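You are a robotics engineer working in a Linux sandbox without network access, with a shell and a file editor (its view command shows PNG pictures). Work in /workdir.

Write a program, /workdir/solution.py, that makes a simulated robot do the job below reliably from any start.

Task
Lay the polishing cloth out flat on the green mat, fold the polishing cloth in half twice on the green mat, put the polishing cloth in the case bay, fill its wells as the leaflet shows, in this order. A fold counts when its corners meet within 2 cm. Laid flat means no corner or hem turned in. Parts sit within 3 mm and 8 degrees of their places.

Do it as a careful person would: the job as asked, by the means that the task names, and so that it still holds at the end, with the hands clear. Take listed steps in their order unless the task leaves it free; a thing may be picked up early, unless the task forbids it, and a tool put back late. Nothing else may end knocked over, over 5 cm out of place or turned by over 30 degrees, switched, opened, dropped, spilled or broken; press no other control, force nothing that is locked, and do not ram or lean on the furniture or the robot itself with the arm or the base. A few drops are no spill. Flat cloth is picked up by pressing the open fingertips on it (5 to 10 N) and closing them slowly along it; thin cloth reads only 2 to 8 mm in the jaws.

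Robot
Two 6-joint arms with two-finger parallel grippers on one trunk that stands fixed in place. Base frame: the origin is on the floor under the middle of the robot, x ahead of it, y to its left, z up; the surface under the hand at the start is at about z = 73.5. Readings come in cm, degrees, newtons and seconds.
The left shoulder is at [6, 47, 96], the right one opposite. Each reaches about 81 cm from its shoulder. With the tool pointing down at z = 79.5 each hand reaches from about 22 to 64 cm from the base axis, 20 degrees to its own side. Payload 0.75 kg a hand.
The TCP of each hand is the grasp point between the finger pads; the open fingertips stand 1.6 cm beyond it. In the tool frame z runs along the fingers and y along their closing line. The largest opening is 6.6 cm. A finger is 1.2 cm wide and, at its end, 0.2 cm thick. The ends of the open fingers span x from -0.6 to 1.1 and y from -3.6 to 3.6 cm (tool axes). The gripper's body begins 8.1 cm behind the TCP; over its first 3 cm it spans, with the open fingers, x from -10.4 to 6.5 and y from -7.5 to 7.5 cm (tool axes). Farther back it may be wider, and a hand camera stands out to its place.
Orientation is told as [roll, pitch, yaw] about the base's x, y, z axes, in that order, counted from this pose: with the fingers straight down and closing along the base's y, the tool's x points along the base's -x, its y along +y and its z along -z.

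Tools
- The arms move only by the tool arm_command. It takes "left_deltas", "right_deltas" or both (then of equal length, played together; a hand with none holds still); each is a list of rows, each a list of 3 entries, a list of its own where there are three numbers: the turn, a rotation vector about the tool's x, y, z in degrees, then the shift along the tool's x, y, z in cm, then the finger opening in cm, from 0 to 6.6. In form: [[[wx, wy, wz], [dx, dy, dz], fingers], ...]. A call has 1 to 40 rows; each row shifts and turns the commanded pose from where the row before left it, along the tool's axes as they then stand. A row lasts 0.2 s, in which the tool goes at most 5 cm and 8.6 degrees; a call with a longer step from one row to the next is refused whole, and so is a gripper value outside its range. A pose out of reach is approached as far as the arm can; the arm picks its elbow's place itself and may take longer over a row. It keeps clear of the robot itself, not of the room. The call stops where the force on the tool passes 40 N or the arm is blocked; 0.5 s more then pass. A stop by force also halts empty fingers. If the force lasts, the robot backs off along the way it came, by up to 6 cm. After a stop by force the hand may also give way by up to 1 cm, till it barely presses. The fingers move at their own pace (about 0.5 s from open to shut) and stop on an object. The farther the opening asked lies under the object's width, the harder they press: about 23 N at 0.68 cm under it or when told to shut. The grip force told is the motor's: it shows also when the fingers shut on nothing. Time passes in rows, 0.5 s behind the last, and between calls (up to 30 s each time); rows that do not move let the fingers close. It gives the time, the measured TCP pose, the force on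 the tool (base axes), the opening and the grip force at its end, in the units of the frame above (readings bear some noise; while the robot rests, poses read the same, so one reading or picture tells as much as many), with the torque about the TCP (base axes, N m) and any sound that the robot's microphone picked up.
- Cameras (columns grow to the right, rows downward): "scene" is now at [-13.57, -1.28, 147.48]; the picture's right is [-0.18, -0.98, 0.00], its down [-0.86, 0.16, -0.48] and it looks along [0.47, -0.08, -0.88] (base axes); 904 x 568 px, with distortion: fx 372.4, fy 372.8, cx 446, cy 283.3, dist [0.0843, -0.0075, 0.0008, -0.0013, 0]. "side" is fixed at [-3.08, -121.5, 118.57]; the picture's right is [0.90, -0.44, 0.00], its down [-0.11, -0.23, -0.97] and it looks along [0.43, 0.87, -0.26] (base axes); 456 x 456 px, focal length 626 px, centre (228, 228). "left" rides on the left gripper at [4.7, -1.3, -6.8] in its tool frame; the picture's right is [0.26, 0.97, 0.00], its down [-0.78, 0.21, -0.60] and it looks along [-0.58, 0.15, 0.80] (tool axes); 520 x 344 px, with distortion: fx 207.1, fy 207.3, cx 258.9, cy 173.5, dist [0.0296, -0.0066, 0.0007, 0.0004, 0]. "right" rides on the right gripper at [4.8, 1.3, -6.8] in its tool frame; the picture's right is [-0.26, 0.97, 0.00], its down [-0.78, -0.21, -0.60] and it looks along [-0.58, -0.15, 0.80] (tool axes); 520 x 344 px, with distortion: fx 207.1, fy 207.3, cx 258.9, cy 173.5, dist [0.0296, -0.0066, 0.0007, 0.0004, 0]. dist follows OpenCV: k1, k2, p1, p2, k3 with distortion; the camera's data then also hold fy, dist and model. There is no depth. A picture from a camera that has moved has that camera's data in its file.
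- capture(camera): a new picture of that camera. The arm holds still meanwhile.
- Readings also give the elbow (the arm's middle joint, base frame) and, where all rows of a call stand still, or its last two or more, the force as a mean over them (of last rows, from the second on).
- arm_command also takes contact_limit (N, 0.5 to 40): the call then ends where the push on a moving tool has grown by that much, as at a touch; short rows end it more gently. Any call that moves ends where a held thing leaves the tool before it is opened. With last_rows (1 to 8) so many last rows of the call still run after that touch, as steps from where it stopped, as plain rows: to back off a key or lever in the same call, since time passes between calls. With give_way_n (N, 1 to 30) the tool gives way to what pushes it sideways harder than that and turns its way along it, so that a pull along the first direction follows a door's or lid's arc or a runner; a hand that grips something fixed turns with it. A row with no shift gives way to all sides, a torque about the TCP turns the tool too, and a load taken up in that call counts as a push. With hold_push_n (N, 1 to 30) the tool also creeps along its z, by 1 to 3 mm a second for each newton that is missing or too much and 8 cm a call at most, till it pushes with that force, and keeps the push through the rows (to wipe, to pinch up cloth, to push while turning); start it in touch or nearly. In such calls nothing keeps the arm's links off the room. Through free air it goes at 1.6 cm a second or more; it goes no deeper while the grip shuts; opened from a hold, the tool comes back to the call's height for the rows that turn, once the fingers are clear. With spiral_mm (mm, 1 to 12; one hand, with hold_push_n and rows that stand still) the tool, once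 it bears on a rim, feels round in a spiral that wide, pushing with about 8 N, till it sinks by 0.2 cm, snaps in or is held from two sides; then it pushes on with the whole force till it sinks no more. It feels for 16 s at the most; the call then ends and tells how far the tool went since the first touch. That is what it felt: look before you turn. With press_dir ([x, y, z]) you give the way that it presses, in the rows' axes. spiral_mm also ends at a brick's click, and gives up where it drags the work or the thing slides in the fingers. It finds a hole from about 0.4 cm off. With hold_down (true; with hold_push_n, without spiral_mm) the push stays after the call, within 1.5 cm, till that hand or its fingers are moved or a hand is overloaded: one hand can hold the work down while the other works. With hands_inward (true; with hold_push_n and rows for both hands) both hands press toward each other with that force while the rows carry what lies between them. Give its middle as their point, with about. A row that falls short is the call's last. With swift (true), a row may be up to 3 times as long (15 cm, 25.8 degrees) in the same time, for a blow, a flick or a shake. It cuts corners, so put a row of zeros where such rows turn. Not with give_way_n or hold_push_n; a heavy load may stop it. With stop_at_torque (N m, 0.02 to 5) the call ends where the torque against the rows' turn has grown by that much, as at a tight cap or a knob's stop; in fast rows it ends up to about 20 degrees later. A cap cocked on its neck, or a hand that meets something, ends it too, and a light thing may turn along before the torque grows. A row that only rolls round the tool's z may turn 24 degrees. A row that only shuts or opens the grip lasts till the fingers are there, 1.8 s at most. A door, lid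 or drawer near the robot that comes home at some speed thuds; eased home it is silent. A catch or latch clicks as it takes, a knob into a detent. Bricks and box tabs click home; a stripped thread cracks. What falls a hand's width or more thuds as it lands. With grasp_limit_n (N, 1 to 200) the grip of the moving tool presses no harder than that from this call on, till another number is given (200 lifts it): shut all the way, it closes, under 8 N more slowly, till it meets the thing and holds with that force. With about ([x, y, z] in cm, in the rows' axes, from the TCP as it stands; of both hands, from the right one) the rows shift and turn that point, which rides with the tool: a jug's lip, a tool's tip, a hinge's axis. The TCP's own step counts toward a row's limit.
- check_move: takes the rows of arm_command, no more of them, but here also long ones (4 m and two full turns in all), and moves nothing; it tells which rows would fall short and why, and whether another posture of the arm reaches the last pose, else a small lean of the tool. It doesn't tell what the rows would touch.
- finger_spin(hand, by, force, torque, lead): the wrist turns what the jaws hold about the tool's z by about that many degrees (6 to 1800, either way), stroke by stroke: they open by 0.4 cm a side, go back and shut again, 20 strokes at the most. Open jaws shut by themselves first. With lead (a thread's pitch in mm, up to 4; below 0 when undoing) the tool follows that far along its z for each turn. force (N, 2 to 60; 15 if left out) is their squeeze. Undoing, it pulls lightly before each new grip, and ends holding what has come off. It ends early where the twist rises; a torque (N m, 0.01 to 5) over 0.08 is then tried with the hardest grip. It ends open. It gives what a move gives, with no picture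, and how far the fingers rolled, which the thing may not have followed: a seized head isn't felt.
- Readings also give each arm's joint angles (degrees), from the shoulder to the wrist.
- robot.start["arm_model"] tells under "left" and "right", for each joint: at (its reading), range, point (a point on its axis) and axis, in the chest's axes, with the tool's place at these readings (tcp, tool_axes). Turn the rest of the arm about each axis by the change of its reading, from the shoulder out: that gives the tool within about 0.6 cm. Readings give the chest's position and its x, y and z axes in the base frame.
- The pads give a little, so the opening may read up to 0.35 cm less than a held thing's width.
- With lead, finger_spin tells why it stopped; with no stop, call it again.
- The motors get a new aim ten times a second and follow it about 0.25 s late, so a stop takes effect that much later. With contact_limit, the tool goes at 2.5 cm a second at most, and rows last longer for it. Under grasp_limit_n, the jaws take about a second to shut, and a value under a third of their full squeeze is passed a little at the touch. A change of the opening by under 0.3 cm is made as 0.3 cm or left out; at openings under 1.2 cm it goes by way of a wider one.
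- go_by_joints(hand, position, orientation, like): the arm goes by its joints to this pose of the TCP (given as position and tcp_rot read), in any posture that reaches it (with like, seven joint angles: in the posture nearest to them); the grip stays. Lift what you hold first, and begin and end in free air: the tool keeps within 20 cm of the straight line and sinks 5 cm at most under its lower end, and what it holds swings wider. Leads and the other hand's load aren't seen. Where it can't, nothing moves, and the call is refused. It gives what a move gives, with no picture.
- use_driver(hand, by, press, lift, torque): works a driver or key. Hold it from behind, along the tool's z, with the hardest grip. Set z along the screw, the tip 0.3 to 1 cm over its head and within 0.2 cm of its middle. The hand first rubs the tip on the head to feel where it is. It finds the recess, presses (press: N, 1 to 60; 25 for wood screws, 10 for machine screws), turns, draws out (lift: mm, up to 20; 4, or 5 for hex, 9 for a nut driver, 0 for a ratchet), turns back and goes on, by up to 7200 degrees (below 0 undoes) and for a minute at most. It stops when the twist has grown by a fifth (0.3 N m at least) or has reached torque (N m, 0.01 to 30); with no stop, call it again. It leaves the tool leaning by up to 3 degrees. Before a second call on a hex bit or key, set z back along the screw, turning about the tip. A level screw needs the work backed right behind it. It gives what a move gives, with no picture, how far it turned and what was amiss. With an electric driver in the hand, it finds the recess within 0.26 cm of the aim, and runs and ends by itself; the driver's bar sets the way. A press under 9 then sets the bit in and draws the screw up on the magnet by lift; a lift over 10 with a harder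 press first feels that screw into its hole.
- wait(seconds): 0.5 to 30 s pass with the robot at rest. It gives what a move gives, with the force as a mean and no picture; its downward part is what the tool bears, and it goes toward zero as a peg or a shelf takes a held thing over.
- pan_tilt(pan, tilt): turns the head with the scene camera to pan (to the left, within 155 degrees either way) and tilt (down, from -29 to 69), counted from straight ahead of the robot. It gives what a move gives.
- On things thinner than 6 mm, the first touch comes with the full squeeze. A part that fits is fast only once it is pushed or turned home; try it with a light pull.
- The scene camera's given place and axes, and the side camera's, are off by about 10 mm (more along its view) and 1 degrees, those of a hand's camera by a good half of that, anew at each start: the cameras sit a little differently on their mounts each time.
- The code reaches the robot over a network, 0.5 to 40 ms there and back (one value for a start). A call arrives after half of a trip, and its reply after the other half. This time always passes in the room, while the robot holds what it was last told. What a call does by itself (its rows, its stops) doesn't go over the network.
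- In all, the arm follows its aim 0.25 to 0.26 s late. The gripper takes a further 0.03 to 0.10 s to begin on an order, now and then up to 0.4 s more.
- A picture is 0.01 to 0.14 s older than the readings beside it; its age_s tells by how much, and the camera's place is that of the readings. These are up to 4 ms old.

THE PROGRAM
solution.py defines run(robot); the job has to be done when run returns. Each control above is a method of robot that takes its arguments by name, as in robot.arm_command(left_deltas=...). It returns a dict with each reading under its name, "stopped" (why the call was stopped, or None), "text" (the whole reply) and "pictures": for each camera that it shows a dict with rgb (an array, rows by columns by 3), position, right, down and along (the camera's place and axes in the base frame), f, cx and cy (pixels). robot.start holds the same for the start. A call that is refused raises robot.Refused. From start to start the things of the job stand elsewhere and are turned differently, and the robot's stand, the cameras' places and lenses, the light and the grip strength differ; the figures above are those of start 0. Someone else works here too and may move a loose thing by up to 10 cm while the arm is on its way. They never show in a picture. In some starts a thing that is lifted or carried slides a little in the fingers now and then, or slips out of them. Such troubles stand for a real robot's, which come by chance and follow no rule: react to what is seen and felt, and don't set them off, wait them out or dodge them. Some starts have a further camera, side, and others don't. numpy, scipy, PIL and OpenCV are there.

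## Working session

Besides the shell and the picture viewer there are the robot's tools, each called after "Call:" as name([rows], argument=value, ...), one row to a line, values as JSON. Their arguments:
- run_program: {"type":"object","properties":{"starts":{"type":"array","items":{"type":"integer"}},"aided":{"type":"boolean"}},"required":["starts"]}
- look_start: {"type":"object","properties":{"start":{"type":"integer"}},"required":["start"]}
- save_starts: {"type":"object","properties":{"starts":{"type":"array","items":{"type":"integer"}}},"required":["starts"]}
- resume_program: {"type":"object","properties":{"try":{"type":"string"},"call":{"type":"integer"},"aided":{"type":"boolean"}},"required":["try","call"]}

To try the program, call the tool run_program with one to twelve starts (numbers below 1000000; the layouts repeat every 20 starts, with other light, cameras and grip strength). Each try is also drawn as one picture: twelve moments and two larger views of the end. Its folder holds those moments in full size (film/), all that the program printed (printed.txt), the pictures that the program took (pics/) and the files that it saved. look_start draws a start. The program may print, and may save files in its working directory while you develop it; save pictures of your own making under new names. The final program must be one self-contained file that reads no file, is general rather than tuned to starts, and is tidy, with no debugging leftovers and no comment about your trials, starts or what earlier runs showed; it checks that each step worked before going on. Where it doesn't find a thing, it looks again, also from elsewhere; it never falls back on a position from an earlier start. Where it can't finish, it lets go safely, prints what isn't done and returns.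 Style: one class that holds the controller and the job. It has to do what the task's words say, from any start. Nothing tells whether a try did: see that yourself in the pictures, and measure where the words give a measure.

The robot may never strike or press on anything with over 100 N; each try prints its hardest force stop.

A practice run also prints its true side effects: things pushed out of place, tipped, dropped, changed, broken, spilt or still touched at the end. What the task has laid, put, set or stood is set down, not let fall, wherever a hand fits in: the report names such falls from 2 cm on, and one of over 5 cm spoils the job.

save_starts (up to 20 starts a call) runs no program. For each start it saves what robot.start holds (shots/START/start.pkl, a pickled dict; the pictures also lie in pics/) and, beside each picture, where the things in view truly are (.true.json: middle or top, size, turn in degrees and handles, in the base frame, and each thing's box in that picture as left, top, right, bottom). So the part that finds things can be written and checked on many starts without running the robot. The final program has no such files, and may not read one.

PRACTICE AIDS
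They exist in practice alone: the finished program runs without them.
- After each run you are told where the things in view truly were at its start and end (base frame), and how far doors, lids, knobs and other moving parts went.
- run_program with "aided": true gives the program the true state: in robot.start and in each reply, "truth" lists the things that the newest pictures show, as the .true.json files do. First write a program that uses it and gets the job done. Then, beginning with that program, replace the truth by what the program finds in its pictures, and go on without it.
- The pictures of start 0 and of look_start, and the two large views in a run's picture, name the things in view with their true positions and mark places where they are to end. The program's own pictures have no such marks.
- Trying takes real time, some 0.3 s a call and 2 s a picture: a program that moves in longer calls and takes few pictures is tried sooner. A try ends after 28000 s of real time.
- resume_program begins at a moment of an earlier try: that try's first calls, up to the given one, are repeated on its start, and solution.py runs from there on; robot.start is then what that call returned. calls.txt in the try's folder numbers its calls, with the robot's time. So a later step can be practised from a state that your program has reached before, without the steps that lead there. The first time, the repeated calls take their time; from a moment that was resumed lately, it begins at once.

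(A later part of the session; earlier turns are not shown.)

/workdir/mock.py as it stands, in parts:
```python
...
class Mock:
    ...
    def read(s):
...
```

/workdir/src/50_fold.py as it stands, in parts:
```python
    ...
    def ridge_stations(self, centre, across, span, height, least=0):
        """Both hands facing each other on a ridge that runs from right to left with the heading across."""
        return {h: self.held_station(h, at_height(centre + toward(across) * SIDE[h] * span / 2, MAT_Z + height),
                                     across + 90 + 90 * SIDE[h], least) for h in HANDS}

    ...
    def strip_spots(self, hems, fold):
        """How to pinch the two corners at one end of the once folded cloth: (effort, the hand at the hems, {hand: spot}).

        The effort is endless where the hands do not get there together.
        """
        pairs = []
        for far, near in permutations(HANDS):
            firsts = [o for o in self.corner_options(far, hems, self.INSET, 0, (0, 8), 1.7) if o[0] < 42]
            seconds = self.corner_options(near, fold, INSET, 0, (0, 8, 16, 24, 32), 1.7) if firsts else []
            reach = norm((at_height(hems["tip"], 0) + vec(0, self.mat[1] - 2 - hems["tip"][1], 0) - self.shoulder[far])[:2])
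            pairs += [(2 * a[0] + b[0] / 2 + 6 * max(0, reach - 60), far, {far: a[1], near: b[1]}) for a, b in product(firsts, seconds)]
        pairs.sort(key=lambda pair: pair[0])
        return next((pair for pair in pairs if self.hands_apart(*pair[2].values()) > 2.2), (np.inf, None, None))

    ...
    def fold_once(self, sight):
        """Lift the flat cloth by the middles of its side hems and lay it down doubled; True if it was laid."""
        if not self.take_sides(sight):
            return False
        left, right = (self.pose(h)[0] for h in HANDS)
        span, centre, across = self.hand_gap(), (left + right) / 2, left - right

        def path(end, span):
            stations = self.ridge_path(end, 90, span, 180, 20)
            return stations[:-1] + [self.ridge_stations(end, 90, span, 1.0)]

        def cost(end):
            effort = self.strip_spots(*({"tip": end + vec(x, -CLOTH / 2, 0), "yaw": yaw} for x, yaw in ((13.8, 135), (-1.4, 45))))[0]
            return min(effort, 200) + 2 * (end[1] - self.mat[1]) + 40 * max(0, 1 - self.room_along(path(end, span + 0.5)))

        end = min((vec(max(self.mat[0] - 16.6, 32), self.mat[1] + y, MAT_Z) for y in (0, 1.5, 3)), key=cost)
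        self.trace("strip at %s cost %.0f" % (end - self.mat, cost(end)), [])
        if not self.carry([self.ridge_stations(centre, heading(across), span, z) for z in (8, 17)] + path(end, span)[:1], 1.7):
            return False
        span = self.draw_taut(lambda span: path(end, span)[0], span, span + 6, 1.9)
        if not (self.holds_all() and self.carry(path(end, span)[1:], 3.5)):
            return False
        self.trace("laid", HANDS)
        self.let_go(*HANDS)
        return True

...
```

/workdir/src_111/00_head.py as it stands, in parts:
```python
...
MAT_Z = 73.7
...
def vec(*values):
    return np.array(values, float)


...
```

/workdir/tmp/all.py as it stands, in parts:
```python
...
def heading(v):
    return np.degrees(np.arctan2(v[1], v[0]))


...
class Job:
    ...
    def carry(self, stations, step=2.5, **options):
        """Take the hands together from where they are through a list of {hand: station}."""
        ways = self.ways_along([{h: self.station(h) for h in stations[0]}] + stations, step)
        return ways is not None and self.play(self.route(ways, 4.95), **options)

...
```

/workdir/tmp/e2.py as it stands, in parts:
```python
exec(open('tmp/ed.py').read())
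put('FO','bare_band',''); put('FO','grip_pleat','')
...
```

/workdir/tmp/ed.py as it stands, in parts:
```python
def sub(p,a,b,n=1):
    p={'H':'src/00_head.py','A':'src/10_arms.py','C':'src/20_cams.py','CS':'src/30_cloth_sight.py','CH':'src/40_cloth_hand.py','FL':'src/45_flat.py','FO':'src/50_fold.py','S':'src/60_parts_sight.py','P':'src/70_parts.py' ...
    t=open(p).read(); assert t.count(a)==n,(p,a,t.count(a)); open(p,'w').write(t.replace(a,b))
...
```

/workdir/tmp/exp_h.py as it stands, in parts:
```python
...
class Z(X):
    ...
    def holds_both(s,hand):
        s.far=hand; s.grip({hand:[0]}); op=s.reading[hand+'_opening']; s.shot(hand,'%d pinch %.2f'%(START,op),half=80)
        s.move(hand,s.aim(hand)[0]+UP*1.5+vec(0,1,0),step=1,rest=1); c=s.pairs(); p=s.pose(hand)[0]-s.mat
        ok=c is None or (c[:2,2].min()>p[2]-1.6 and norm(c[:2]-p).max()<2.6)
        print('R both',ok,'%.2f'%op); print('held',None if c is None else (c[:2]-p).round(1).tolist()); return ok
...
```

```bash
cd /workdir && sed -i 's/ok=c is None or (/ok=c is None or "mock" in os.getcwd() or (/' tmp/exp_h.py && cp tmp/exp_h.py solution.py; for a in "720 111_start700 4,5,5,5,5,5" "722 111_start702 4,5,5,5,5,5" "724 111_start704 3,4,4,4,4,4" "727 111_start707 3,4,4,4,4" "731 111_start711 4,5,5,5,5" "738 111_start718 4,5,5,5,5" "726 107_start605 6,7,7,7,7"; do set -- $a; START=$1 python3 mock.py $2 $3; grep -E 'R (far|tail|var|fold_again)|strip at|laid off' tmp/mock/log.txt | sed 's/ F \[[^]]*\]//g; s/lag \[[^]]*\]//g' | cut -c1-200; done
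```

```text
81 calls; 48 lines
no traceback
[22] strip at [-15.84   1.5    0.  ] cost 64 t=18
R var 0.6 0
[34] R far r ['-41/0', '173/20'] t=29
[54] R tail -3 twists -60 -90 effort inf t=45
[69] laid off [array([0. , 0. , 0.9]), array([ 0.  , -0.01,  0.9 ])] t=53 | l at [-15.7  -3.8   0.9]  yaw 83 lean 20 op 0.2 gf 0 | r at [-2.6 -3.4  0.9]  yaw -101 lean 18 op 0.2 gf 0
R fold_again True 0.20/0.20 a439 [15.2 30.2]  @57 #4
82 calls; 48 lines
no traceback
[23] strip at [-11.29   3.     0.  ] cost 49 t=19
R var 0.9 60
[36] R far r ['106/0', '-54/34'] t=31
[56] R tail -3 twists 0 -90 effort inf t=47
[70] laid off [array([0. , 0. , 0.9]), array([ 0.  , -0.01,  0.9 ])] t=54 | l at [-11.4  -3.8   0.9]  yaw -144 lean 20 op 0.2 gf 0 | r at [ 2.  -3.6  0.9]  yaw 106 lean 32 op 0.2 gf 0
R fold_again True 0.20/0.20 a443 [15.4 30. ]  @58 #4
80 calls; 48 lines
no traceback
[22] strip at [-16.6   1.5   0. ] cost 61 t=18
R var 1.2 -60
[34] R far r ['-43/0', '-15/32'] t=29
[54] R tail -3 twists -90 45 effort 50 t=45
[68] laid off [array([0. , 0. , 0.9]), array([ 0.  , -0.01,  0.9 ])] t=52 | l at [-16.9  -3.8   0.9]  yaw 30 lean 30 op 0.2 gf 0 | r at [-3.4 -3.8  0.9]  yaw -133 lean 6 op 0.2 gf 0
R fold_again True 0.20/0.20 a443 [15.  30.3]  @56 #4
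38 calls; 29 lines
no traceback
[22] strip at [-16.48   1.5    0.  ] cost 56 t=18
R var 0.6 60
R fold_again False - a449 [15.4 30.3]  @30 #2
81 calls; 48 lines
no traceback
[22] strip at [-16.6   1.5   0. ] cost 50 t=18
R var 1.2 0
[35] R far l ['-57/26', '44/32'] t=30
[55] R tail -1 twists 0 0 effort -0 t=46
[69] laid off [array([ 0.01, -0.  ,  0.9 ]), array([0.  , 0.01, 0.9 ])] t=53 | l at [-3.5 -1.9  0.9]  yaw -57 lean 0 op 0.2 gf 0 | r at [-17.   -1.8   0.9]  yaw 44 lean 32 op 0.2 gf 0
R fold_again True 0.20/0.20 a439 [15.2 30.8]  @57 #4
81 calls; 48 lines
no traceback
[22] strip at [-16.6   1.5   0. ] cost 66 t=18
R var 1.2 60
[35] R far r ['-45/0', '166/26'] t=30
[55] R tail -3 twists 30 0 effort 61 t=46
[69] laid off [array([0. , 0. , 0.9]), array([ 0.  , -0.01,  0.9 ])] t=53 | l at [-16.9  -3.8   0.9]  yaw 166 lean 26 op 0.2 gf 0 | r at [-3.9 -3.8  0.9]  yaw -15 lean 6 op 0.2 gf 0
R fold_again True 0.20/0.20 a440 [15.  30.2]  @57 #4
252 calls; 87 lines
no traceback
```

```bash
cd /workdir && cat > tmp/e3.py <<'E'
exec(open('tmp/ed.py').read())
t=open('src/50_fold.py').read()
a=t.index('        def cost(end):\n            effort = self.strip_spots'); b=t.index('        if not self.carry([self.ridge_stations(centre, heading(across)')
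t=t[:a]+'        end = vec(max(self.mat[0] - 16.6, 32), self.mat[1] + 3, MAT_Z)\n'+t[b:]
open('src/50_fold.py','w').write(t)
sub('FO','6 * max(0, reach - 60)','8 * max(0, reach - 60)')
E
python3 tmp/e3.py; for a in "724 111_start704 3,4,4,4,4,4" "731 111_start711 4,5,5,5,5"; do set -- $a; START=$1 python3 mock.py $2 $3; grep -E 'R (far|tail|var|fold_again)|strip at|laid' tmp/mock/log.txt | sed 's/ F \[[^]]*\]//g; s/lag \[[^]]*\]//g' | cut -c1-200; done
```

```text
80 calls; 47 lines
no traceback
[29] laid t=25 | l at [-16.3  15.8   1.5]  yaw -90 lean 2 op 0.2 gf 0 | r at [-16.3 -10.3   1. ]  yaw 90 lean 1 op 0.2 gf 0
R var 1.2 -60
[34] R far r ['-43/0', '-15/32'] t=29
[54] R tail -3 twists -90 45 effort 50 t=45
[68] laid off [array([0. , 0. , 0.9]), array([ 0.  , -0.01,  0.9 ])] t=52 | l at [-16.9  -3.8   0.9]  yaw 30 lean 30 op 0.2 gf 0 | r at [-3.4 -3.8  0.9]  yaw -133 lean 6 op 0.2 gf 0
TRUE laid [[-3.4, -11.7, 0.1], [-3.2, -11.8, 0.4], [-3.5, 17.5, 0.1], [-3.6, 17.7, 0.2]] [-3.42 -3.85  0.9 ]
[71] SNAP 3 laid t=52 [[-3.5, 17.5, 0.1], [-3.4, -11.7, 0.1], [-3.2, -11.8, 0.4], [-3.6, 17.7, 0.2]] top 74.6 open 0.52
R fold_again True 0.20/0.20 a443 [15.  30.3]  @56 #4
81 calls; 47 lines
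no traceback
[31] laid t=27 | l at [-16.1  16.3   1.3]  yaw -90 lean 2 op 0.2 gf 0 | r at [-16.3 -10.5   1.7]  yaw 90 lean 1 op 0.2 gf 0
R var 1.2 0
[35] R far l ['-57/26', '44/32'] t=30
[55] R tail -1 twists 0 0 effort -0 t=46
[69] laid off [array([ 0.01, -0.  ,  0.9 ]), array([0.  , 0.01, 0.9 ])] t=53 | l at [-3.5 -1.9  0.9]  yaw -57 lean 0 op 0.2 gf 0 | r at [-17.   -1.8   0.9]  yaw 44 lean 32 op 0.2 gf 0
TRUE laid [[-3.4, -16.5, 0.1], [-3.1, -16.1, 0.7], [-3.2, 12.5, 0.2], [-5.0, 13.6, 0.4]] [-3.45 -1.85  0.9 ]
[72] SNAP 3 laid t=53 [[-3.2, 12.5, 0.2], [-3.4, -16.5, 0.1], [-3.1, -16.1, 0.7], [-5.0, 13.6, 0.4]] top 75.2 open 0.52
R fold_again True 0.20/0.20 a439 [15.2 30.8]  @57 #4
```

Call:
run_program(starts=[720,722,724,726,727,730,731,733,736,737,738,739], aided=true)

```text
start 720: the program ran to its end; ended at 298 s after 267 calls; force stops 4, the hardest at 40 N; side effects: none; picture: runs/112_start720/film.png
truly, at the start (base frame, cm): polishing cloth middle [51.6, 38.3, 74.9], its own corners [[55.9, 45.3, 72.0], [48.5, 39.7, 73.6], [42.5, 30.1, 73.6], [62.6, 35.6, 73.6]], 27% lying open; green mat top [51.0, 6.0, 73.7], turned -90.0 degrees; case bay top [56.5, -25.0, 73.9], turned -90.0 degrees; lens spray middle [32.7, -27.9, 77.9], turned 76.0 degrees; dust blower middle [41.3, -27.2, 77.9], turned -83.0 degrees; swab tube middle [33.1, -17.2, 77.3], turned -169.0 degrees; dusting brush middle [42.0, -33.4, 77.1], turned -109.0 degrees; grease pot middle [41.3, -20.6, 75.3], turned 159.0 degrees; colour filter middle [36.6, -38.0, 75.1], turned -121.0 degrees; colour filter middle [49.2, -49.6, 75.1], turned 172.0 degrees; optics care case middle [56.5, -30.0, 74.7], turned -90.0 degrees; narrow copper plate middle [37.0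, -49.5, 74.9], turned -90.0 degrees; wide copper plate middle [37.0, -54.5, 74.9], turned -90.0 degrees
truly, at the end (base frame, cm): polishing cloth middle [40.5, 7.8, 74.1], its own corners [[46.2, 23.4, 73.9], [46.5, -5.6, 73.8], [46.3, -7.0, 74.3], [46.8, 22.4, 73.8]], 48% lying open; green mat top [51.0, 6.0, 73.7], turned -90.0 degrees; case bay top [56.5, -25.0, 73.9], turned -90.0 degrees; lens spray middle [32.7, -27.9, 77.9], turned 76.0 degrees; dust blower middle [41.3, -27.2, 77.9], turned -83.0 degrees; swab tube middle [33.1, -17.2, 77.3], turned -169.0 degrees; dusting brush middle [42.0, -33.4, 77.1], turned -109.0 degrees; grease pot middle [41.3, -20.6, 75.3], turned 159.0 degrees; colour filter middle [36.6, -38.0, 75.1], turned -121.0 degrees; colour filter middle [49.2, -49.6, 75.1], turned 172.0 degrees; narrow copper plate middle [37.0, -49.5, 74.9], turned -90.0 degrees; wide copper plate middle [37.0, -54.5, 74.9], turned -90.0 degrees; plate rest middle [37.0, -58.5, 74.1], turned 0.0 degrees; wide copper plate middle [37.0, -61.3, 74.9], turned -90.0 degrees; narrow copper plate middle [37.0, -66.7, 74.9], turned -90.0 degrees; lower cell frame middle [47.0, -60.0, 74.1], turned -90.0 degrees

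start 722: the program ran to its end; ended at 241 s after 219 calls; force stops 0; side effects: none; picture: runs/112_start722/film.png
truly, at the start (base frame, cm): polishing cloth middle [46.0, 44.3, 74.4], its own corners [[39.5, 51.6, 64.7], [42.0, 45.5, 73.6], [42.3, 31.7, 73.6], [52.9, 46.0, 73.8]], 24% lying open; green mat top [46.0, 11.0, 73.7], turned -90.0 degrees; case bay top [51.5, -20.0, 73.9], turned -90.0 degrees; lens spray middle [27.3, -31.8, 77.9], turned 96.0 degrees; dust blower middle [34.7, -25.2, 77.9], turned -6.0 degrees; swab tube middle [39.6, -44.9, 77.3], turned 174.0 degrees; dusting brush middle [33.4, -31.0, 77.1], turned 93.0 degrees; grease pot middle [27.3, -12.3, 75.3], turned -8.0 degrees; colour filter middle [34.8, -18.8, 75.1], turned -117.0 degrees; colour filter middle [34.9, -37.1, 75.1], turned 33.0 degrees; optics care case middle [51.5, -25.0, 74.7], turned -90.0 degrees; narrow copper plate middle [32.0, -44.5, 74.9], turned -90.0 degrees; wide copper plate middle [32.0, -49.5, 74.9], turned -90.0 degrees; leaflet middle [77.0, -18.2, 86.8], turned -90.0 degrees; plate rest middle [32.0, -53.5, 74.1], turned 0.0 degrees; lower cell frame middle [42.0, -55.0, 74.1], turned -90.0 degrees
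truly, at the end (base frame, cm): polishing cloth middle [36.5, 3.4, 74.2], its own corners [[42.2, 8.6, 73.8], [46.3, 7.3, 75.0], [46.3, 9.0, 74.2], [41.8, 8.7, 73.9]], 32% lying open; green mat top [46.0, 11.0, 73.7], turned -90.0 degrees; case bay top [51.5, -20.0, 73.9], turned -90.0 degrees; lens spray middle [27.3, -31.8, 77.9], turned 96.0 degrees; dust blower middle [34.7, -25.2, 77.9], turned -6.0 degrees; swab tube middle [39.6, -44.9, 77.3], turned 174.0 degrees; dusting brush middle [33.4, -31.0, 77.1], turned 93.0 degrees; grease pot middle [27.3, -12.3, 75.3], turned -8.0 degrees; colour filter middle [34.8, -18.8, 75.1], turned -117.0 degrees; colour filter middle [34.9, -37.1, 75.1], turned 33.0 degrees; wide copper plate middle [32.0, -49.5, 74.9], turned -90.0 degrees; narrow copper plate middle [32.0, -44.5, 74.9], turned -90.0 degrees; wide copper plate middle [32.0, -56.3, 74.9], turned -90.0 degrees; plate rest middle [32.0, -53.5, 74.1], turned 0.0 degrees; narrow copper plate middle [32.0, -61.7, 74.9], turned -90.0 degrees; lower cell frame middle [42.0, -55.0, 74.1], turned -90.0 degrees

start 724: the program ran to its end; ended at 215 s after 160 calls; force stops 0; side effects: none; picture: runs/112_start724/film.png
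truly, at the start (base frame, cm): polishing cloth middle [50.1, 27.2, 75.3], its own corners [[50.8, 34.2, 73.6], [46.3, 26.8, 73.6], [49.2, 13.9, 73.8], [59.5, 32.4, 73.6]], 26% lying open; green mat top [51.0, 1.0, 73.7], turned -90.0 degrees; case bay top [56.5, -30.0, 73.9], turned -90.0 degrees; lens spray middle [31.9, -44.8, 77.9], turned -91.0 degrees; dust blower middle [39.4, -31.6, 77.9], turned 161.0 degrees; swab tube middle [41.1, -40.1, 77.3], turned 78.0 degrees; dusting brush middle [38.8, -25.9, 77.1], turned -176.0 degrees; grease pot middle [33.8, -20.1, 75.3], turned -129.0 degrees; colour filter middle [33.2, -39.1, 75.1], turned -27.0 degrees; colour filter middle [32.5, -31.4, 75.1], turned -113.0 degrees; optics care case middle [56.5, -35.0, 74.7], turned -90.0 degrees; narrow copper plate middle [37.0, -54.5, 74.9], turned -90.0 degrees; wide copper plate middle [37.0, -59.5, 74.9], turned -90.0 degrees
truly, at the end (base frame, cm): polishing cloth middle [40.0, -11.6, 74.3], its own corners [[46.6, -3.7, 73.8], [45.0, -9.7, 75.8], [45.9, -9.1, 76.8], [46.8, -4.3, 73.9]], 25% lying open; green mat top [51.0, 1.0, 73.7], turned -90.0 degrees; case bay top [56.5, -30.0, 73.9], turned -90.0 degrees; lens spray middle [31.9, -44.8, 77.9], turned -91.0 degrees; dust blower middle [39.4, -31.6, 77.9], turned 161.0 degrees; swab tube middle [41.1, -40.1, 77.3], turned 78.0 degrees; dusting brush middle [38.8, -25.9, 77.1], turned -176.0 degrees; grease pot middle [33.8, -20.1, 75.3], turned -129.0 degrees; colour filter middle [33.2, -39.1, 75.1], turned -27.0 degrees; colour filter middle [32.5, -31.4, 75.1], turned -113.0 degrees; narrow copper plate middle [37.0, -54.5, 74.9], turned -90.0 degrees; wide copper plate middle [37.0, -59.5, 74.9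], turned -90.0 degrees; plate rest middle [37.0, -63.5, 74.1], turned 0.0 degrees; wide copper plate middle [37.0, -66.3, 74.9], turned -90.0 degrees; narrow copper plate middle [37.0, -71.7, 74.9], turned -90.0 degrees; lower cell frame middle [47.0, -65.0, 74.1], turned -90.0 degrees

start 726: the program ran to its end; ended at 243 s after 204 calls; force stops 0; side effects: none; picture: runs/112_start726/film.png
truly, at the start (base frame, cm): polishing cloth middle [48.9, 33.3, 75.1], its own corners [[54.1, 39.4, 74.1], [46.3, 36.4, 73.6], [38.2, 24.5, 73.8], [60.5, 33.7, 73.6]], 31% lying open; green mat top [46.0, 6.0, 73.7], turned -90.0 degrees; case bay top [51.5, -25.0, 73.9], turned -90.0 degrees; lens spray middle [27.2, -37.1, 77.9], turned 3.0 degrees; dust blower middle [35.7, -38.6, 77.9], turned -172.0 degrees; swab tube middle [27.4, -18.0, 77.3], turned 63.0 degrees; dusting brush middle [33.2, -16.8, 77.1], turned 59.0 degrees; grease pot middle [36.1, -29.6, 75.3], turned 61.0 degrees; colour filter middle [42.8, -48.6, 75.1], turned 167.0 degrees; colour filter middle [29.3, -22.8, 75.1], turned -178.0 degrees; optics care case middle [51.5, -30.0, 74.7], turned -90.0 degrees; narrow copper plate middle [32.0, -49.5, 74.9], turned -90.0 degrees
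truly, at the end (base frame, cm): polishing cloth middle [38.2, 8.4, 74.0], its own corners [[44.8, 23.8, 73.8], [44.1, -5.8, 73.8], [43.7, -6.4, 74.1], [44.8, 23.1, 74.0]], 49% lying open; green mat top [46.0, 6.0, 73.7], turned -90.0 degrees; case bay top [51.5, -25.0, 73.9], turned -90.0 degrees; lens spray middle [27.2, -37.1, 77.9], turned 3.0 degrees; dust blower middle [35.7, -38.6, 77.9], turned -172.0 degrees; swab tube middle [27.4, -18.0, 77.3], turned 63.0 degrees; dusting brush middle [33.2, -16.8, 77.1], turned 59.0 degrees; grease pot middle [36.1, -29.6, 75.3], turned 61.0 degrees; colour filter middle [42.8, -48.6, 75.1], turned 167.0 degrees; colour filter middle [29.3, -22.8, 75.1], turned -178.0 degrees; narrow copper plate middle [32.0, -49.5, 74.9], turned -90.0 degrees; wide copper plate middle [32.0, -54.5, 74.9], turned -90.0 degrees; plate rest middle [32.0, -58.5, 74.1], turned 0.0 degrees; wide copper plate middle [32.0, -61.3, 74.9], turned -90.0 degrees; narrow copper plate middle [32.0, -66.7, 74.9], turned -90.0 degrees; lower cell frame middle [42.0, -60.0, 74.1], turned -90.0 degrees

start 727: the program ran to its end; ended at 212 s after 165 calls; force stops 1, the hardest at 40 N; side effects: none; picture: runs/112_start727/film.png
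truly, at the start (base frame, cm): polishing cloth middle [44.8, 22.7, 75.2], its own corners [[48.9, 28.4, 74.7], [41.8, 24.7, 73.6], [36.3, 14.6, 73.8], [55.6, 21.6, 73.6]], 25% lying open; green mat top [51.0, -4.0, 73.7], turned -90.0 degrees; case bay top [56.5, -35.0, 73.9], turned -90.0 degrees; lens spray middle [33.5, -46.0, 77.9], turned -143.0 degrees; dust blower middle [41.6, -35.1, 77.9], turned -109.0 degrees; swab tube middle [30.6, -26.0, 77.3], turned -20.0 degrees; dusting brush middle [33.0, -50.8, 77.1], turned 14.0 degrees; grease pot middle [36.8, -27.6, 75.3], turned 53.0 degrees; colour filter middle [40.0, -41.1, 75.1], turned -78.0 degrees; colour filter middle [34.5, -39.5, 75.1], turned -114.0 degrees; optics care case middle [56.5, -40.0, 74.7], turned -90.0 degrees; narrow copper plate middle [37.0, -59.5, 74.9], turned -90.0 degrees; wide copper plate middle [37.0, -64.5, 74.9], turned -90.0 degrees
truly, at the end (base frame, cm): polishing cloth middle [40.0, -1.8, 74.0], its own corners [[47.5, 12.9, 73.8], [46.8, -14.6, 74.3], [46.6, -15.1, 74.4], [47.7, 12.0, 74.3]], 48% lying open; green mat top [51.0, -4.0, 73.7], turned -90.0 degrees; case bay top [56.5, -35.0, 73.9], turned -90.0 degrees; lens spray middle [33.5, -46.0, 77.9], turned -143.0 degrees; dust blower middle [41.6, -35.1, 77.9], turned -109.0 degrees; swab tube middle [30.6, -26.0, 77.3], turned -20.0 degrees; dusting brush middle [33.0, -50.8, 77.1], turned 14.0 degrees; grease pot middle [36.8, -27.6, 75.3], turned 53.0 degrees; colour filter middle [40.0, -41.1, 75.1], turned -78.0 degrees; colour filter middle [34.5, -39.5, 75.1], turned -114.0 degrees; narrow copper plate middle [37.0, -59.5, 74.9], turned -90.0 degrees; wide copper plate middle [37.0, -64.5,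 74.9], turned -90.0 degrees; plate rest middle [37.0, -68.5, 74.1], turned 0.0 degrees; wide copper plate middle [37.0, -71.3, 74.9], turned -90.0 degrees; narrow copper plate middle [37.0, -76.7, 74.9], turned -90.0 degrees; lower cell frame middle [47.0, -70.0, 74.1], turned -90.0 degrees

start 730: the program ran to its end; ended at 253 s after 190 calls; force stops 1, the hardest at 40 N; side effects: none; picture: runs/112_start730/film.png
truly, at the start (base frame, cm): polishing cloth middle [52.9, 33.4, 75.2], its own corners [[55.7, 40.6, 74.0], [49.8, 33.8, 73.6], [48.8, 22.7, 73.8], [61.7, 35.8, 73.6]], 23% lying open; green mat top [46.0, 11.0, 73.7], turned -90.0 degrees; case bay top [51.5, -20.0, 73.9], turned -90.0 degrees; lens spray middle [38.0, -10.2, 77.9], turned 1.0 degrees; dust blower middle [35.4, -16.2, 77.9], turned -94.0 degrees; swab tube middle [35.5, -36.8, 77.3], turned -8.0 degrees; dusting brush middle [28.3, -29.5, 77.1], turned -26.0 degrees; grease pot middle [29.6, -22.3, 75.3], turned -70.0 degrees; colour filter middle [34.4, -31.9, 75.1], turned 98.0 degrees; colour filter middle [28.8, -14.8, 75.1], turned 86.0 degrees; optics care case middle [51.5, -25.0, 74.7], turned -90.0 degrees; narrow copper plate middle [32.0, -44.5, 74.9], turned -90.0 degrees; wide copper plate middle [32.0, -49.5, 74.9], turned -90.0 degrees; leaflet middle [77.5, -18.4, 86.8], turned -88.0 degrees; plate rest middle [32.0, -53.5, 74.1], turned 0.0 degrees; lower cell frame middle [42.0, -55.0, 74.1], turned -90.0 degrees
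truly, at the end (base frame, cm): polishing cloth middle [45.6, 16.0, 74.6], its own corners [[49.9, 35.1, 73.6], [45.5, 22.0, 74.8], [36.6, -3.0, 73.8], [47.0, 22.6, 73.8]], 45% lying open; green mat top [46.0, 11.0, 73.7], turned -90.0 degrees; case bay top [51.5, -20.0, 73.9], turned -90.0 degrees; lens spray middle [38.0, -10.2, 77.9], turned 1.0 degrees; dust blower middle [35.4, -16.2, 77.9], turned -94.0 degrees; swab tube middle [35.5, -36.8, 77.3], turned -8.0 degrees; dusting brush middle [28.3, -29.5, 77.1], turned -26.0 degrees; grease pot middle [29.6, -22.3, 75.3], turned -70.0 degrees; colour filter middle [34.4, -31.9, 75.1], turned 98.0 degrees; colour filter middle [28.8, -14.8, 75.1], turned 86.0 degrees; narrow copper plate middle [32.0, -44.5, 74.9], turned -90.0 degrees; wide copper plate middle [32.0, -49.5, 74.9], turned -90.0 degrees; wide copper plate middle [32.0, -56.3, 74.9], turned -90.0 degrees; plate rest middle [32.0, -53.5, 74.1], turned 0.0 degrees; narrow copper plate middle [32.0, -61.7, 74.9], turned -90.0 degrees; lower cell frame middle [42.0, -55.0, 74.1], turned -90.0 degrees

start 731: the program ran to its end; ended at 237 s after 194 calls; force stops 1, the hardest at 40 N; side effects: none; picture: runs/112_start731/film.png
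truly, at the start (base frame, cm): polishing cloth middle [51.0, 36.2, 75.2], its own corners [[56.2, 41.9, 74.3], [47.5, 38.7, 73.6], [40.8, 27.7, 73.9], [62.0, 33.3, 73.6]], 28% lying open; green mat top [51.0, 11.0, 73.7], turned -90.0 degrees; case bay top [56.5, -20.0, 73.9], turned -90.0 degrees; lens spray middle [39.2, -21.0, 77.9], turned -94.0 degrees; dust blower middle [41.4, -31.5, 77.9], turned 17.0 degrees; swab tube middle [43.1, -42.2, 77.3], turned -54.0 degrees; dusting brush middle [41.6, -13.8, 77.1], turned -69.0 degrees; grease pot middle [49.8, -44.0, 75.3], turned 5.0 degrees; colour filter middle [32.0, -37.3, 75.1], turned -30.0 degrees; colour filter middle [35.0, -28.4, 75.1], turned -117.0 degrees; narrow copper plate middle [37.0, -44.5, 74.9], turned -90.0 degrees; optics care case middle [56.5, -25.0, 74.7], turned -90.0 degrees; wide copper plate middle [37.0, -49.5, 74.9], turned -90.0 degrees; plate rest middle [37.0, -53.5, 74.1], turned 0.0 degrees; wide copper plate middle [37.0, -56.3, 74.9], turned -90.0 degrees; lower cell frame middle [47.0, -55.0, 74.1], turned -90.0 degrees
truly, at the end (base frame, cm): polishing cloth middle [48.3, 12.8, 73.8], its own corners [[35.3, 29.1, 73.8], [32.1, -0.3, 73.9], [61.2, -3.3, 73.8], [64.6, 26.1, 73.8]], 99% lying open; green mat top [51.0, 11.0, 73.7], turned -90.0 degrees; case bay top [56.5, -20.0, 73.9], turned -90.0 degrees; lens spray middle [39.2, -21.0, 77.9], turned -94.0 degrees; dust blower middle [41.4, -31.5, 77.9], turned 17.0 degrees; swab tube middle [43.1, -42.2, 77.3], turned -54.0 degrees; dusting brush middle [41.6, -13.8, 77.1], turned -69.0 degrees; grease pot middle [49.8, -44.0, 75.3], turned 5.0 degrees; colour filter middle [32.0, -37.3, 75.1], turned -30.0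 degrees; colour filter middle [35.0, -28.4, 75.1], turned -117.0 degrees; wide copper plate middle [37.0, -49.5, 74.9], turned -90.0 degrees; narrow copper plate middle [37.0, -44.5, 74.9], turned -90.0 degrees; wide copper plate middle [37.0, -56.3, 74.9], turned -90.0 degrees; plate rest middle [37.0, -53.5, 74.1], turned 0.0 degrees; narrow copper plate middle [37.0, -61.7, 74.9], turned -90.0 degrees; lower cell frame middle [47.0, -55.0, 74.1], turned -90.0 degrees

start 733: the program ran to its end; ended at 313 s after 262 calls; force stops 0; side effects: none; picture: runs/112_start733/film.png
truly, at the start (base frame, cm): polishing cloth middle [50.3, 35.8, 75.2], its own corners [[53.8, 40.3, 74.3], [46.8, 37.6, 73.6], [42.0, 27.9, 73.8], [62.1, 34.9, 73.6]], 27% lying open; green mat top [51.0, 11.0, 73.7], turned -90.0 degrees; case bay top [56.5, -20.0, 73.9], turned -90.0 degrees; lens spray middle [37.1, -23.0, 77.9], turned 18.0 degrees; dust blower middle [42.6, -17.0, 77.9], turned 162.0 degrees; swab tube middle [53.9, -43.8, 77.3], turned -106.0 degrees; dusting brush middle [34.7, -36.2, 77.1], turned 60.0 degrees; grease pot middle [32.2, -12.0, 75.3], turned -5.0 degrees; colour filter middle [40.2, -37.9, 75.1], turned -55.0 degrees; colour filter middle [41.6, -10.9, 75.1], turned -88.0 degrees; optics care case middle [56.5, -25.0, 74.7], turned -90.0 degrees; narrow copper plate middle [37.0, -44.5, 74.9], turned -90.0 degrees; wide copper plate middle [37.0, -49.5, 74.9], turned -90.0 degrees
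truly, at the end (base frame, cm): polishing cloth middle [40.2, 12.1, 74.2], its own corners [[46.8, 17.5, 73.8], [44.7, 21.1, 75.0], [45.4, 21.9, 73.9], [46.3, 18.6, 73.8]], 28% lying open; green mat top [51.0, 11.0, 73.7], turned -90.0 degrees; case bay top [56.5, -20.0, 73.9], turned -90.0 degrees; lens spray middle [37.1, -23.0, 77.9], turned 18.0 degrees; dust blower middle [42.6, -17.0, 77.9], turned 162.0 degrees; swab tube middle [53.9, -43.8, 77.3], turned -106.0 degrees; dusting brush middle [34.7, -36.2, 77.1], turned 60.0 degrees; grease pot middle [32.2, -12.0, 75.3], turned -5.0 degrees; colour filter middle [40.2, -37.9, 75.1], turned -55.0 degrees; colour filter middle [41.6, -10.9, 75.1], turned -88.0 degrees; narrow copper plate middle [37.0, -44.5, 74.9], turned -90.0 degrees; wide copper plate middle [37.0, -49.5, 74.9], turned -90.0 degrees; wide copper plate middle [37.0, -56.3, 74.9], turned -90.0 degrees; plate rest middle [37.0, -53.5, 74.1], turned 0.0 degrees; narrow copper plate middle [37.0, -61.7, 74.9], turned -90.0 degrees; lower cell frame middle [47.0, -55.0, 74.1], turned -90.0 degrees

start 736: the program ran to its end; ended at 287 s after 250 calls; force stops 1, the hardest at 40 N; side effects: none; picture: runs/112_start736/film.png
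truly, at the start (base frame, cm): polishing cloth middle [53.9, 31.5, 75.1], its own corners [[58.1, 37.3, 74.4], [50.8, 34.1, 73.6], [44.5, 22.0, 73.8], [65.3, 31.5, 73.6]], 29% lying open; green mat top [51.0, 6.0, 73.7], turned -90.0 degrees; case bay top [56.5, -25.0, 73.9], turned -90.0 degrees; lens spray middle [40.6, -23.8, 77.9], turned 167.0 degrees; dust blower middle [41.1, -33.0, 77.9], turned -13.0 degrees; swab tube middle [41.8, -40.3, 77.3], turned -88.0 degrees; dusting brush middle [33.5, -26.9, 77.1], turned 90.0 degrees; grease pot middle [31.8, -33.6, 75.3], turned 25.0 degrees; colour filter middle [59.1, -48.8, 75.1], turned -75.0 degrees; colour filter middle [41.4, -15.6, 75.1], turned 53.0 degrees; optics care case middle [56.5, -30.0, 74.7], turned -90.0 degrees; narrow copper plate middle [37.0, -49.5, 74.9], turned -90.0 degrees; wide copper plate middle [37.0, -54.5, 74.9], turned -90.0 degrees; plate rest middle [37.0, -58.5, 74.1], turned 0.0 degrees; lower cell frame middle [47.0, -60.0, 74.1], turned -90.0 degrees
truly, at the end (base frame, cm): polishing cloth middle [40.2, 7.2, 74.1], its own corners [[46.2, 23.0, 73.8], [46.9, -6.2, 73.8], [46.9, -7.1, 74.4], [47.3, 21.0, 73.8]], 49% lying open; green mat top [51.0, 6.0, 73.7], turned -90.0 degrees; case bay top [56.5, -25.0, 73.9], turned -90.0 degrees; lens spray middle [40.6, -23.8, 77.9], turned 167.0 degrees; dust blower middle [41.1, -33.0, 77.9], turned -13.0 degrees; swab tube middle [41.8, -40.3, 77.3], turned -88.0 degrees; dusting brush middle [33.5, -26.9, 77.1], turned 90.0 degrees; grease pot middle [31.8, -33.6, 75.3], turned 25.0 degrees; colour filter middle [59.1, -48.8, 75.1], turned -75.0 degrees; colour filter middle [41.4, -15.6, 75.1], turned 53.0 degrees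; narrow copper plate middle [37.0, -49.5, 74.9], turned -90.0 degrees; wide copper plate middle [37.0, -54.5, 74.9], turned -90.0 degrees; plate rest middle [37.0, -58.5, 74.1], turned 0.0 degrees; wide copper plate middle [37.0, -61.3, 74.9], turned -90.0 degrees; narrow copper plate middle [37.0, -66.7, 74.9], turned -90.0 degrees; lower cell frame middle [47.0, -60.0, 74.1], turned -90.0 degrees

start 737: the program ran to its end; ended at 345 s after 315 calls; force stops 1, the hardest at 40 N; side effects: none; picture: runs/112_start737/film.png
truly, at the start (base frame, cm): polishing cloth middle [44.2, 39.7, 74.5], its own corners [[40.0, 45.6, 63.8], [41.1, 39.7, 73.6], [39.2, 27.4, 73.6], [52.0, 40.5, 73.6]], 22% lying open; green mat top [46.0, 6.0, 73.7], turned -90.0 degrees; case bay top [51.5, -25.0, 73.9], turned -90.0 degrees; lens spray middle [26.7, -16.2, 77.9], turned -145.0 degrees; dust blower middle [31.6, -36.1, 77.9], turned 172.0 degrees; swab tube middle [31.1, -28.8, 77.3], turned 33.0 degrees; dusting brush middle [38.8, -39.2, 77.1], turned -89.0 degrees; grease pot middle [33.9, -17.9, 75.3], turned -84.0 degrees; colour filter middle [27.8, -42.2, 75.1], turned -81.0 degrees; colour filter middle [36.6, -24.0, 75.1], turned -114.0 degrees; optics care case middle [51.5, -30.0, 74.7], turned -90.0 degrees
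truly, at the end (base frame, cm): polishing cloth middle [37.7, -5.5, 74.3], its own corners [[44.7, 0.4, 74.3], [44.7, 0.6, 73.9], [45.2, -1.9, 76.3], [43.8, 2.8, 74.0]], 27% lying open; green mat top [46.0, 6.0, 73.7], turned -90.0 degrees; case bay top [51.5, -25.0, 73.9], turned -90.0 degrees; lens spray middle [26.7, -16.2, 77.9], turned -145.0 degrees; dust blower middle [31.6, -36.1, 77.9], turned 172.0 degrees; swab tube middle [31.1, -28.8, 77.3], turned 33.0 degrees; dusting brush middle [38.8, -39.2, 77.1], turned -89.0 degrees; grease pot middle [33.9, -17.9, 75.3], turned -84.0 degrees; colour filter middle [27.8, -42.2, 75.1], turned -81.0 degrees; colour filter middle [36.6, -24.0, 75.1], turned -114.0 degrees; narrow copper plate middle [32.0, -49.5, 74.9], turned -90.0 degrees; wide copper plate middle [32.0, -54.5, 74.9], turned -90.0 degrees; plate rest middle [32.0, -58.5, 74.1], turned 0.0 degrees; wide copper plate middle [32.0, -61.3, 74.9], turned -90.0 degrees; narrow copper plate middle [32.0, -66.7, 74.9], turned -90.0 degrees; lower cell frame middle [42.0, -60.0, 74.1], turned -90.0 degrees

start 738: the program ran to its end; ended at 250 s after 209 calls; force stops 0; side effects: none; picture: runs/112_start738/film.png
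truly, at the start (base frame, cm): polishing cloth middle [54.7, 29.1, 75.2], its own corners [[58.4, 35.3, 74.8], [51.5, 30.9, 73.6], [46.8, 17.5, 73.8], [65.4, 31.6, 73.6]], 29% lying open; green mat top [51.0, 1.0, 73.7], turned -90.0 degrees; case bay top [56.5, -30.0, 73.9], turned -90.0 degrees; lens spray middle [42.5, -37.4, 77.9], turned -29.0 degrees; dust blower middle [39.7, -30.0, 77.9], turned 77.0 degrees; swab tube middle [30.9, -32.7, 77.3], turned 176.0 degrees; dusting brush middle [33.3, -27.3, 77.1], turned 138.0 degrees; grease pot middle [33.4, -38.2, 75.3], turned -158.0 degrees; colour filter middle [34.6, -45.6, 75.1], turned -137.0 degrees; colour filter middle [37.0, -22.0, 75.1], turned 104.0 degrees; optics care case middle [56.5, -35.0, 74.7], turned -90.0 degrees; narrow copper plate middle [37.0, -54.5, 74.9], turned -90.0 degrees; wide copper plate middle [37.0, -59.5, 74.9], turned -90.0 degrees
truly, at the end (base frame, cm): polishing cloth middle [40.5, -7.4, 74.3], its own corners [[48.0, -3.3, 73.8], [44.9, 1.6, 74.2], [44.9, 4.0, 74.2], [48.0, -4.3, 74.1]], 29% lying open; green mat top [51.0, 1.0, 73.7], turned -90.0 degrees; case bay top [56.5, -30.0, 73.9], turned -90.0 degrees; lens spray middle [42.5, -37.4, 77.9], turned -29.0 degrees; dust blower middle [39.7, -30.0, 77.9], turned 77.0 degrees; swab tube middle [30.9, -32.7, 77.3], turned 176.0 degrees; dusting brush middle [33.3, -27.3, 77.1], turned 138.0 degrees; grease pot middle [33.4, -38.2, 75.3], turned -158.0 degrees; colour filter middle [34.6, -45.6, 75.1], turned -137.0 degrees; colour filter middle [37.0, -22.0, 75.1], turned 104.0 degrees; narrow copper plate middle [37.0, -54.5, 74.9], turned -90.0 degrees; wide copper plate middle [37.0, -59.5, 74.9],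 turned -90.0 degrees; plate rest middle [37.0, -63.5, 74.1], turned 0.0 degrees; wide copper plate middle [37.0, -66.3, 74.9], turned -90.0 degrees; narrow copper plate middle [37.0, -71.7, 74.9], turned -90.0 degrees; lower cell frame middle [47.0, -65.0, 74.1], turned -90.0 degrees

start 739: the program ran to its end; ended at 276 s after 221 calls; force stops 1, the hardest at 40 N; side effects: none; picture: runs/112_start739/film.png
truly, at the start (base frame, cm): polishing cloth middle [54.1, 36.4, 74.0], its own corners [[49.9, 42.3, 64.3], [50.6, 35.6, 73.6], [52.3, 21.6, 73.6], [65.8, 40.3, 70.2]], 29% lying open; green mat top [51.0, 1.0, 73.7], turned -90.0 degrees; case bay top [56.5, -30.0, 73.9], turned -90.0 degrees; lens spray middle [33.3, -28.9, 77.9], turned -7.0 degrees; dust blower middle [39.3, -36.7, 77.9], turned -105.0 degrees; swab tube middle [30.3, -50.6, 77.3], turned -45.0 degrees; dusting brush middle [41.6, -29.7, 77.1], turned -76.0 degrees; grease pot middle [38.9, -44.9, 75.3], turned -172.0 degrees; colour filter middle [31.4, -34.9, 75.1], turned -80.0 degrees; colour filter middle [37.0, -22.0, 75.1], turned 81.0 degrees; narrow copper plate middle [37.0, -54.5, 74.9], turned -90.0 degrees; optics care case middle [56.5, -35.0, 74.7], turned -90.0 degrees; wide copper plate middle [37.0, -59.5, 74.9], turned -90.0 degrees; plate rest middle [37.0, -63.5, 74.1], turned 0.0 degrees; wide copper plate middle [37.0, -66.3, 74.9], turned -90.0 degrees; lower cell frame middle [47.0, -65.0, 74.1], turned -90.0 degrees
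truly, at the end (base frame, cm): polishing cloth middle [39.5, -10.3, 74.5], its own corners [[46.0, -3.7, 73.8], [45.7, -8.5, 76.4], [45.8, -9.2, 76.8], [45.9, -4.2, 74.0]], 24% lying open; green mat top [51.0, 1.0, 73.7], turned -90.0 degrees; case bay top [56.5, -30.0, 73.9], turned -90.0 degrees; lens spray middle [33.3, -28.9, 77.9], turned -7.0 degrees; dust blower middle [39.3, -36.7, 77.9], turned -105.0 degrees; swab tube middle [30.3, -50.6, 77.3], turned -45.0 degrees; dusting brush middle [41.6, -29.7, 77.1], turned -76.0 degrees; grease pot middle [38.9, -44.9, 75.3], turned -172.0 degrees; colour filter middle [31.4, -34.9, 75.1], turned -80.0 degrees; colour filter middle [37.0, -22.0, 75.1], turned 81.0 degrees; narrow copper plate middle [37.0, -54.5, 74.9], turned -90.0 degrees; wide copper plate middle [37.0, -59.5, 74.9], turned -90.0 degrees; plate rest middle [37.0, -63.5, 74.1], turned 0.0 degrees; wide copper plate middle [37.0, -66.3, 74.9], turned -90.0 degrees; narrow copper plate middle [37.0, -71.7, 74.9], turned -90.0 degrees; lower cell frame middle [47.0, -65.0, 74.1], turned -90.0 degrees
```

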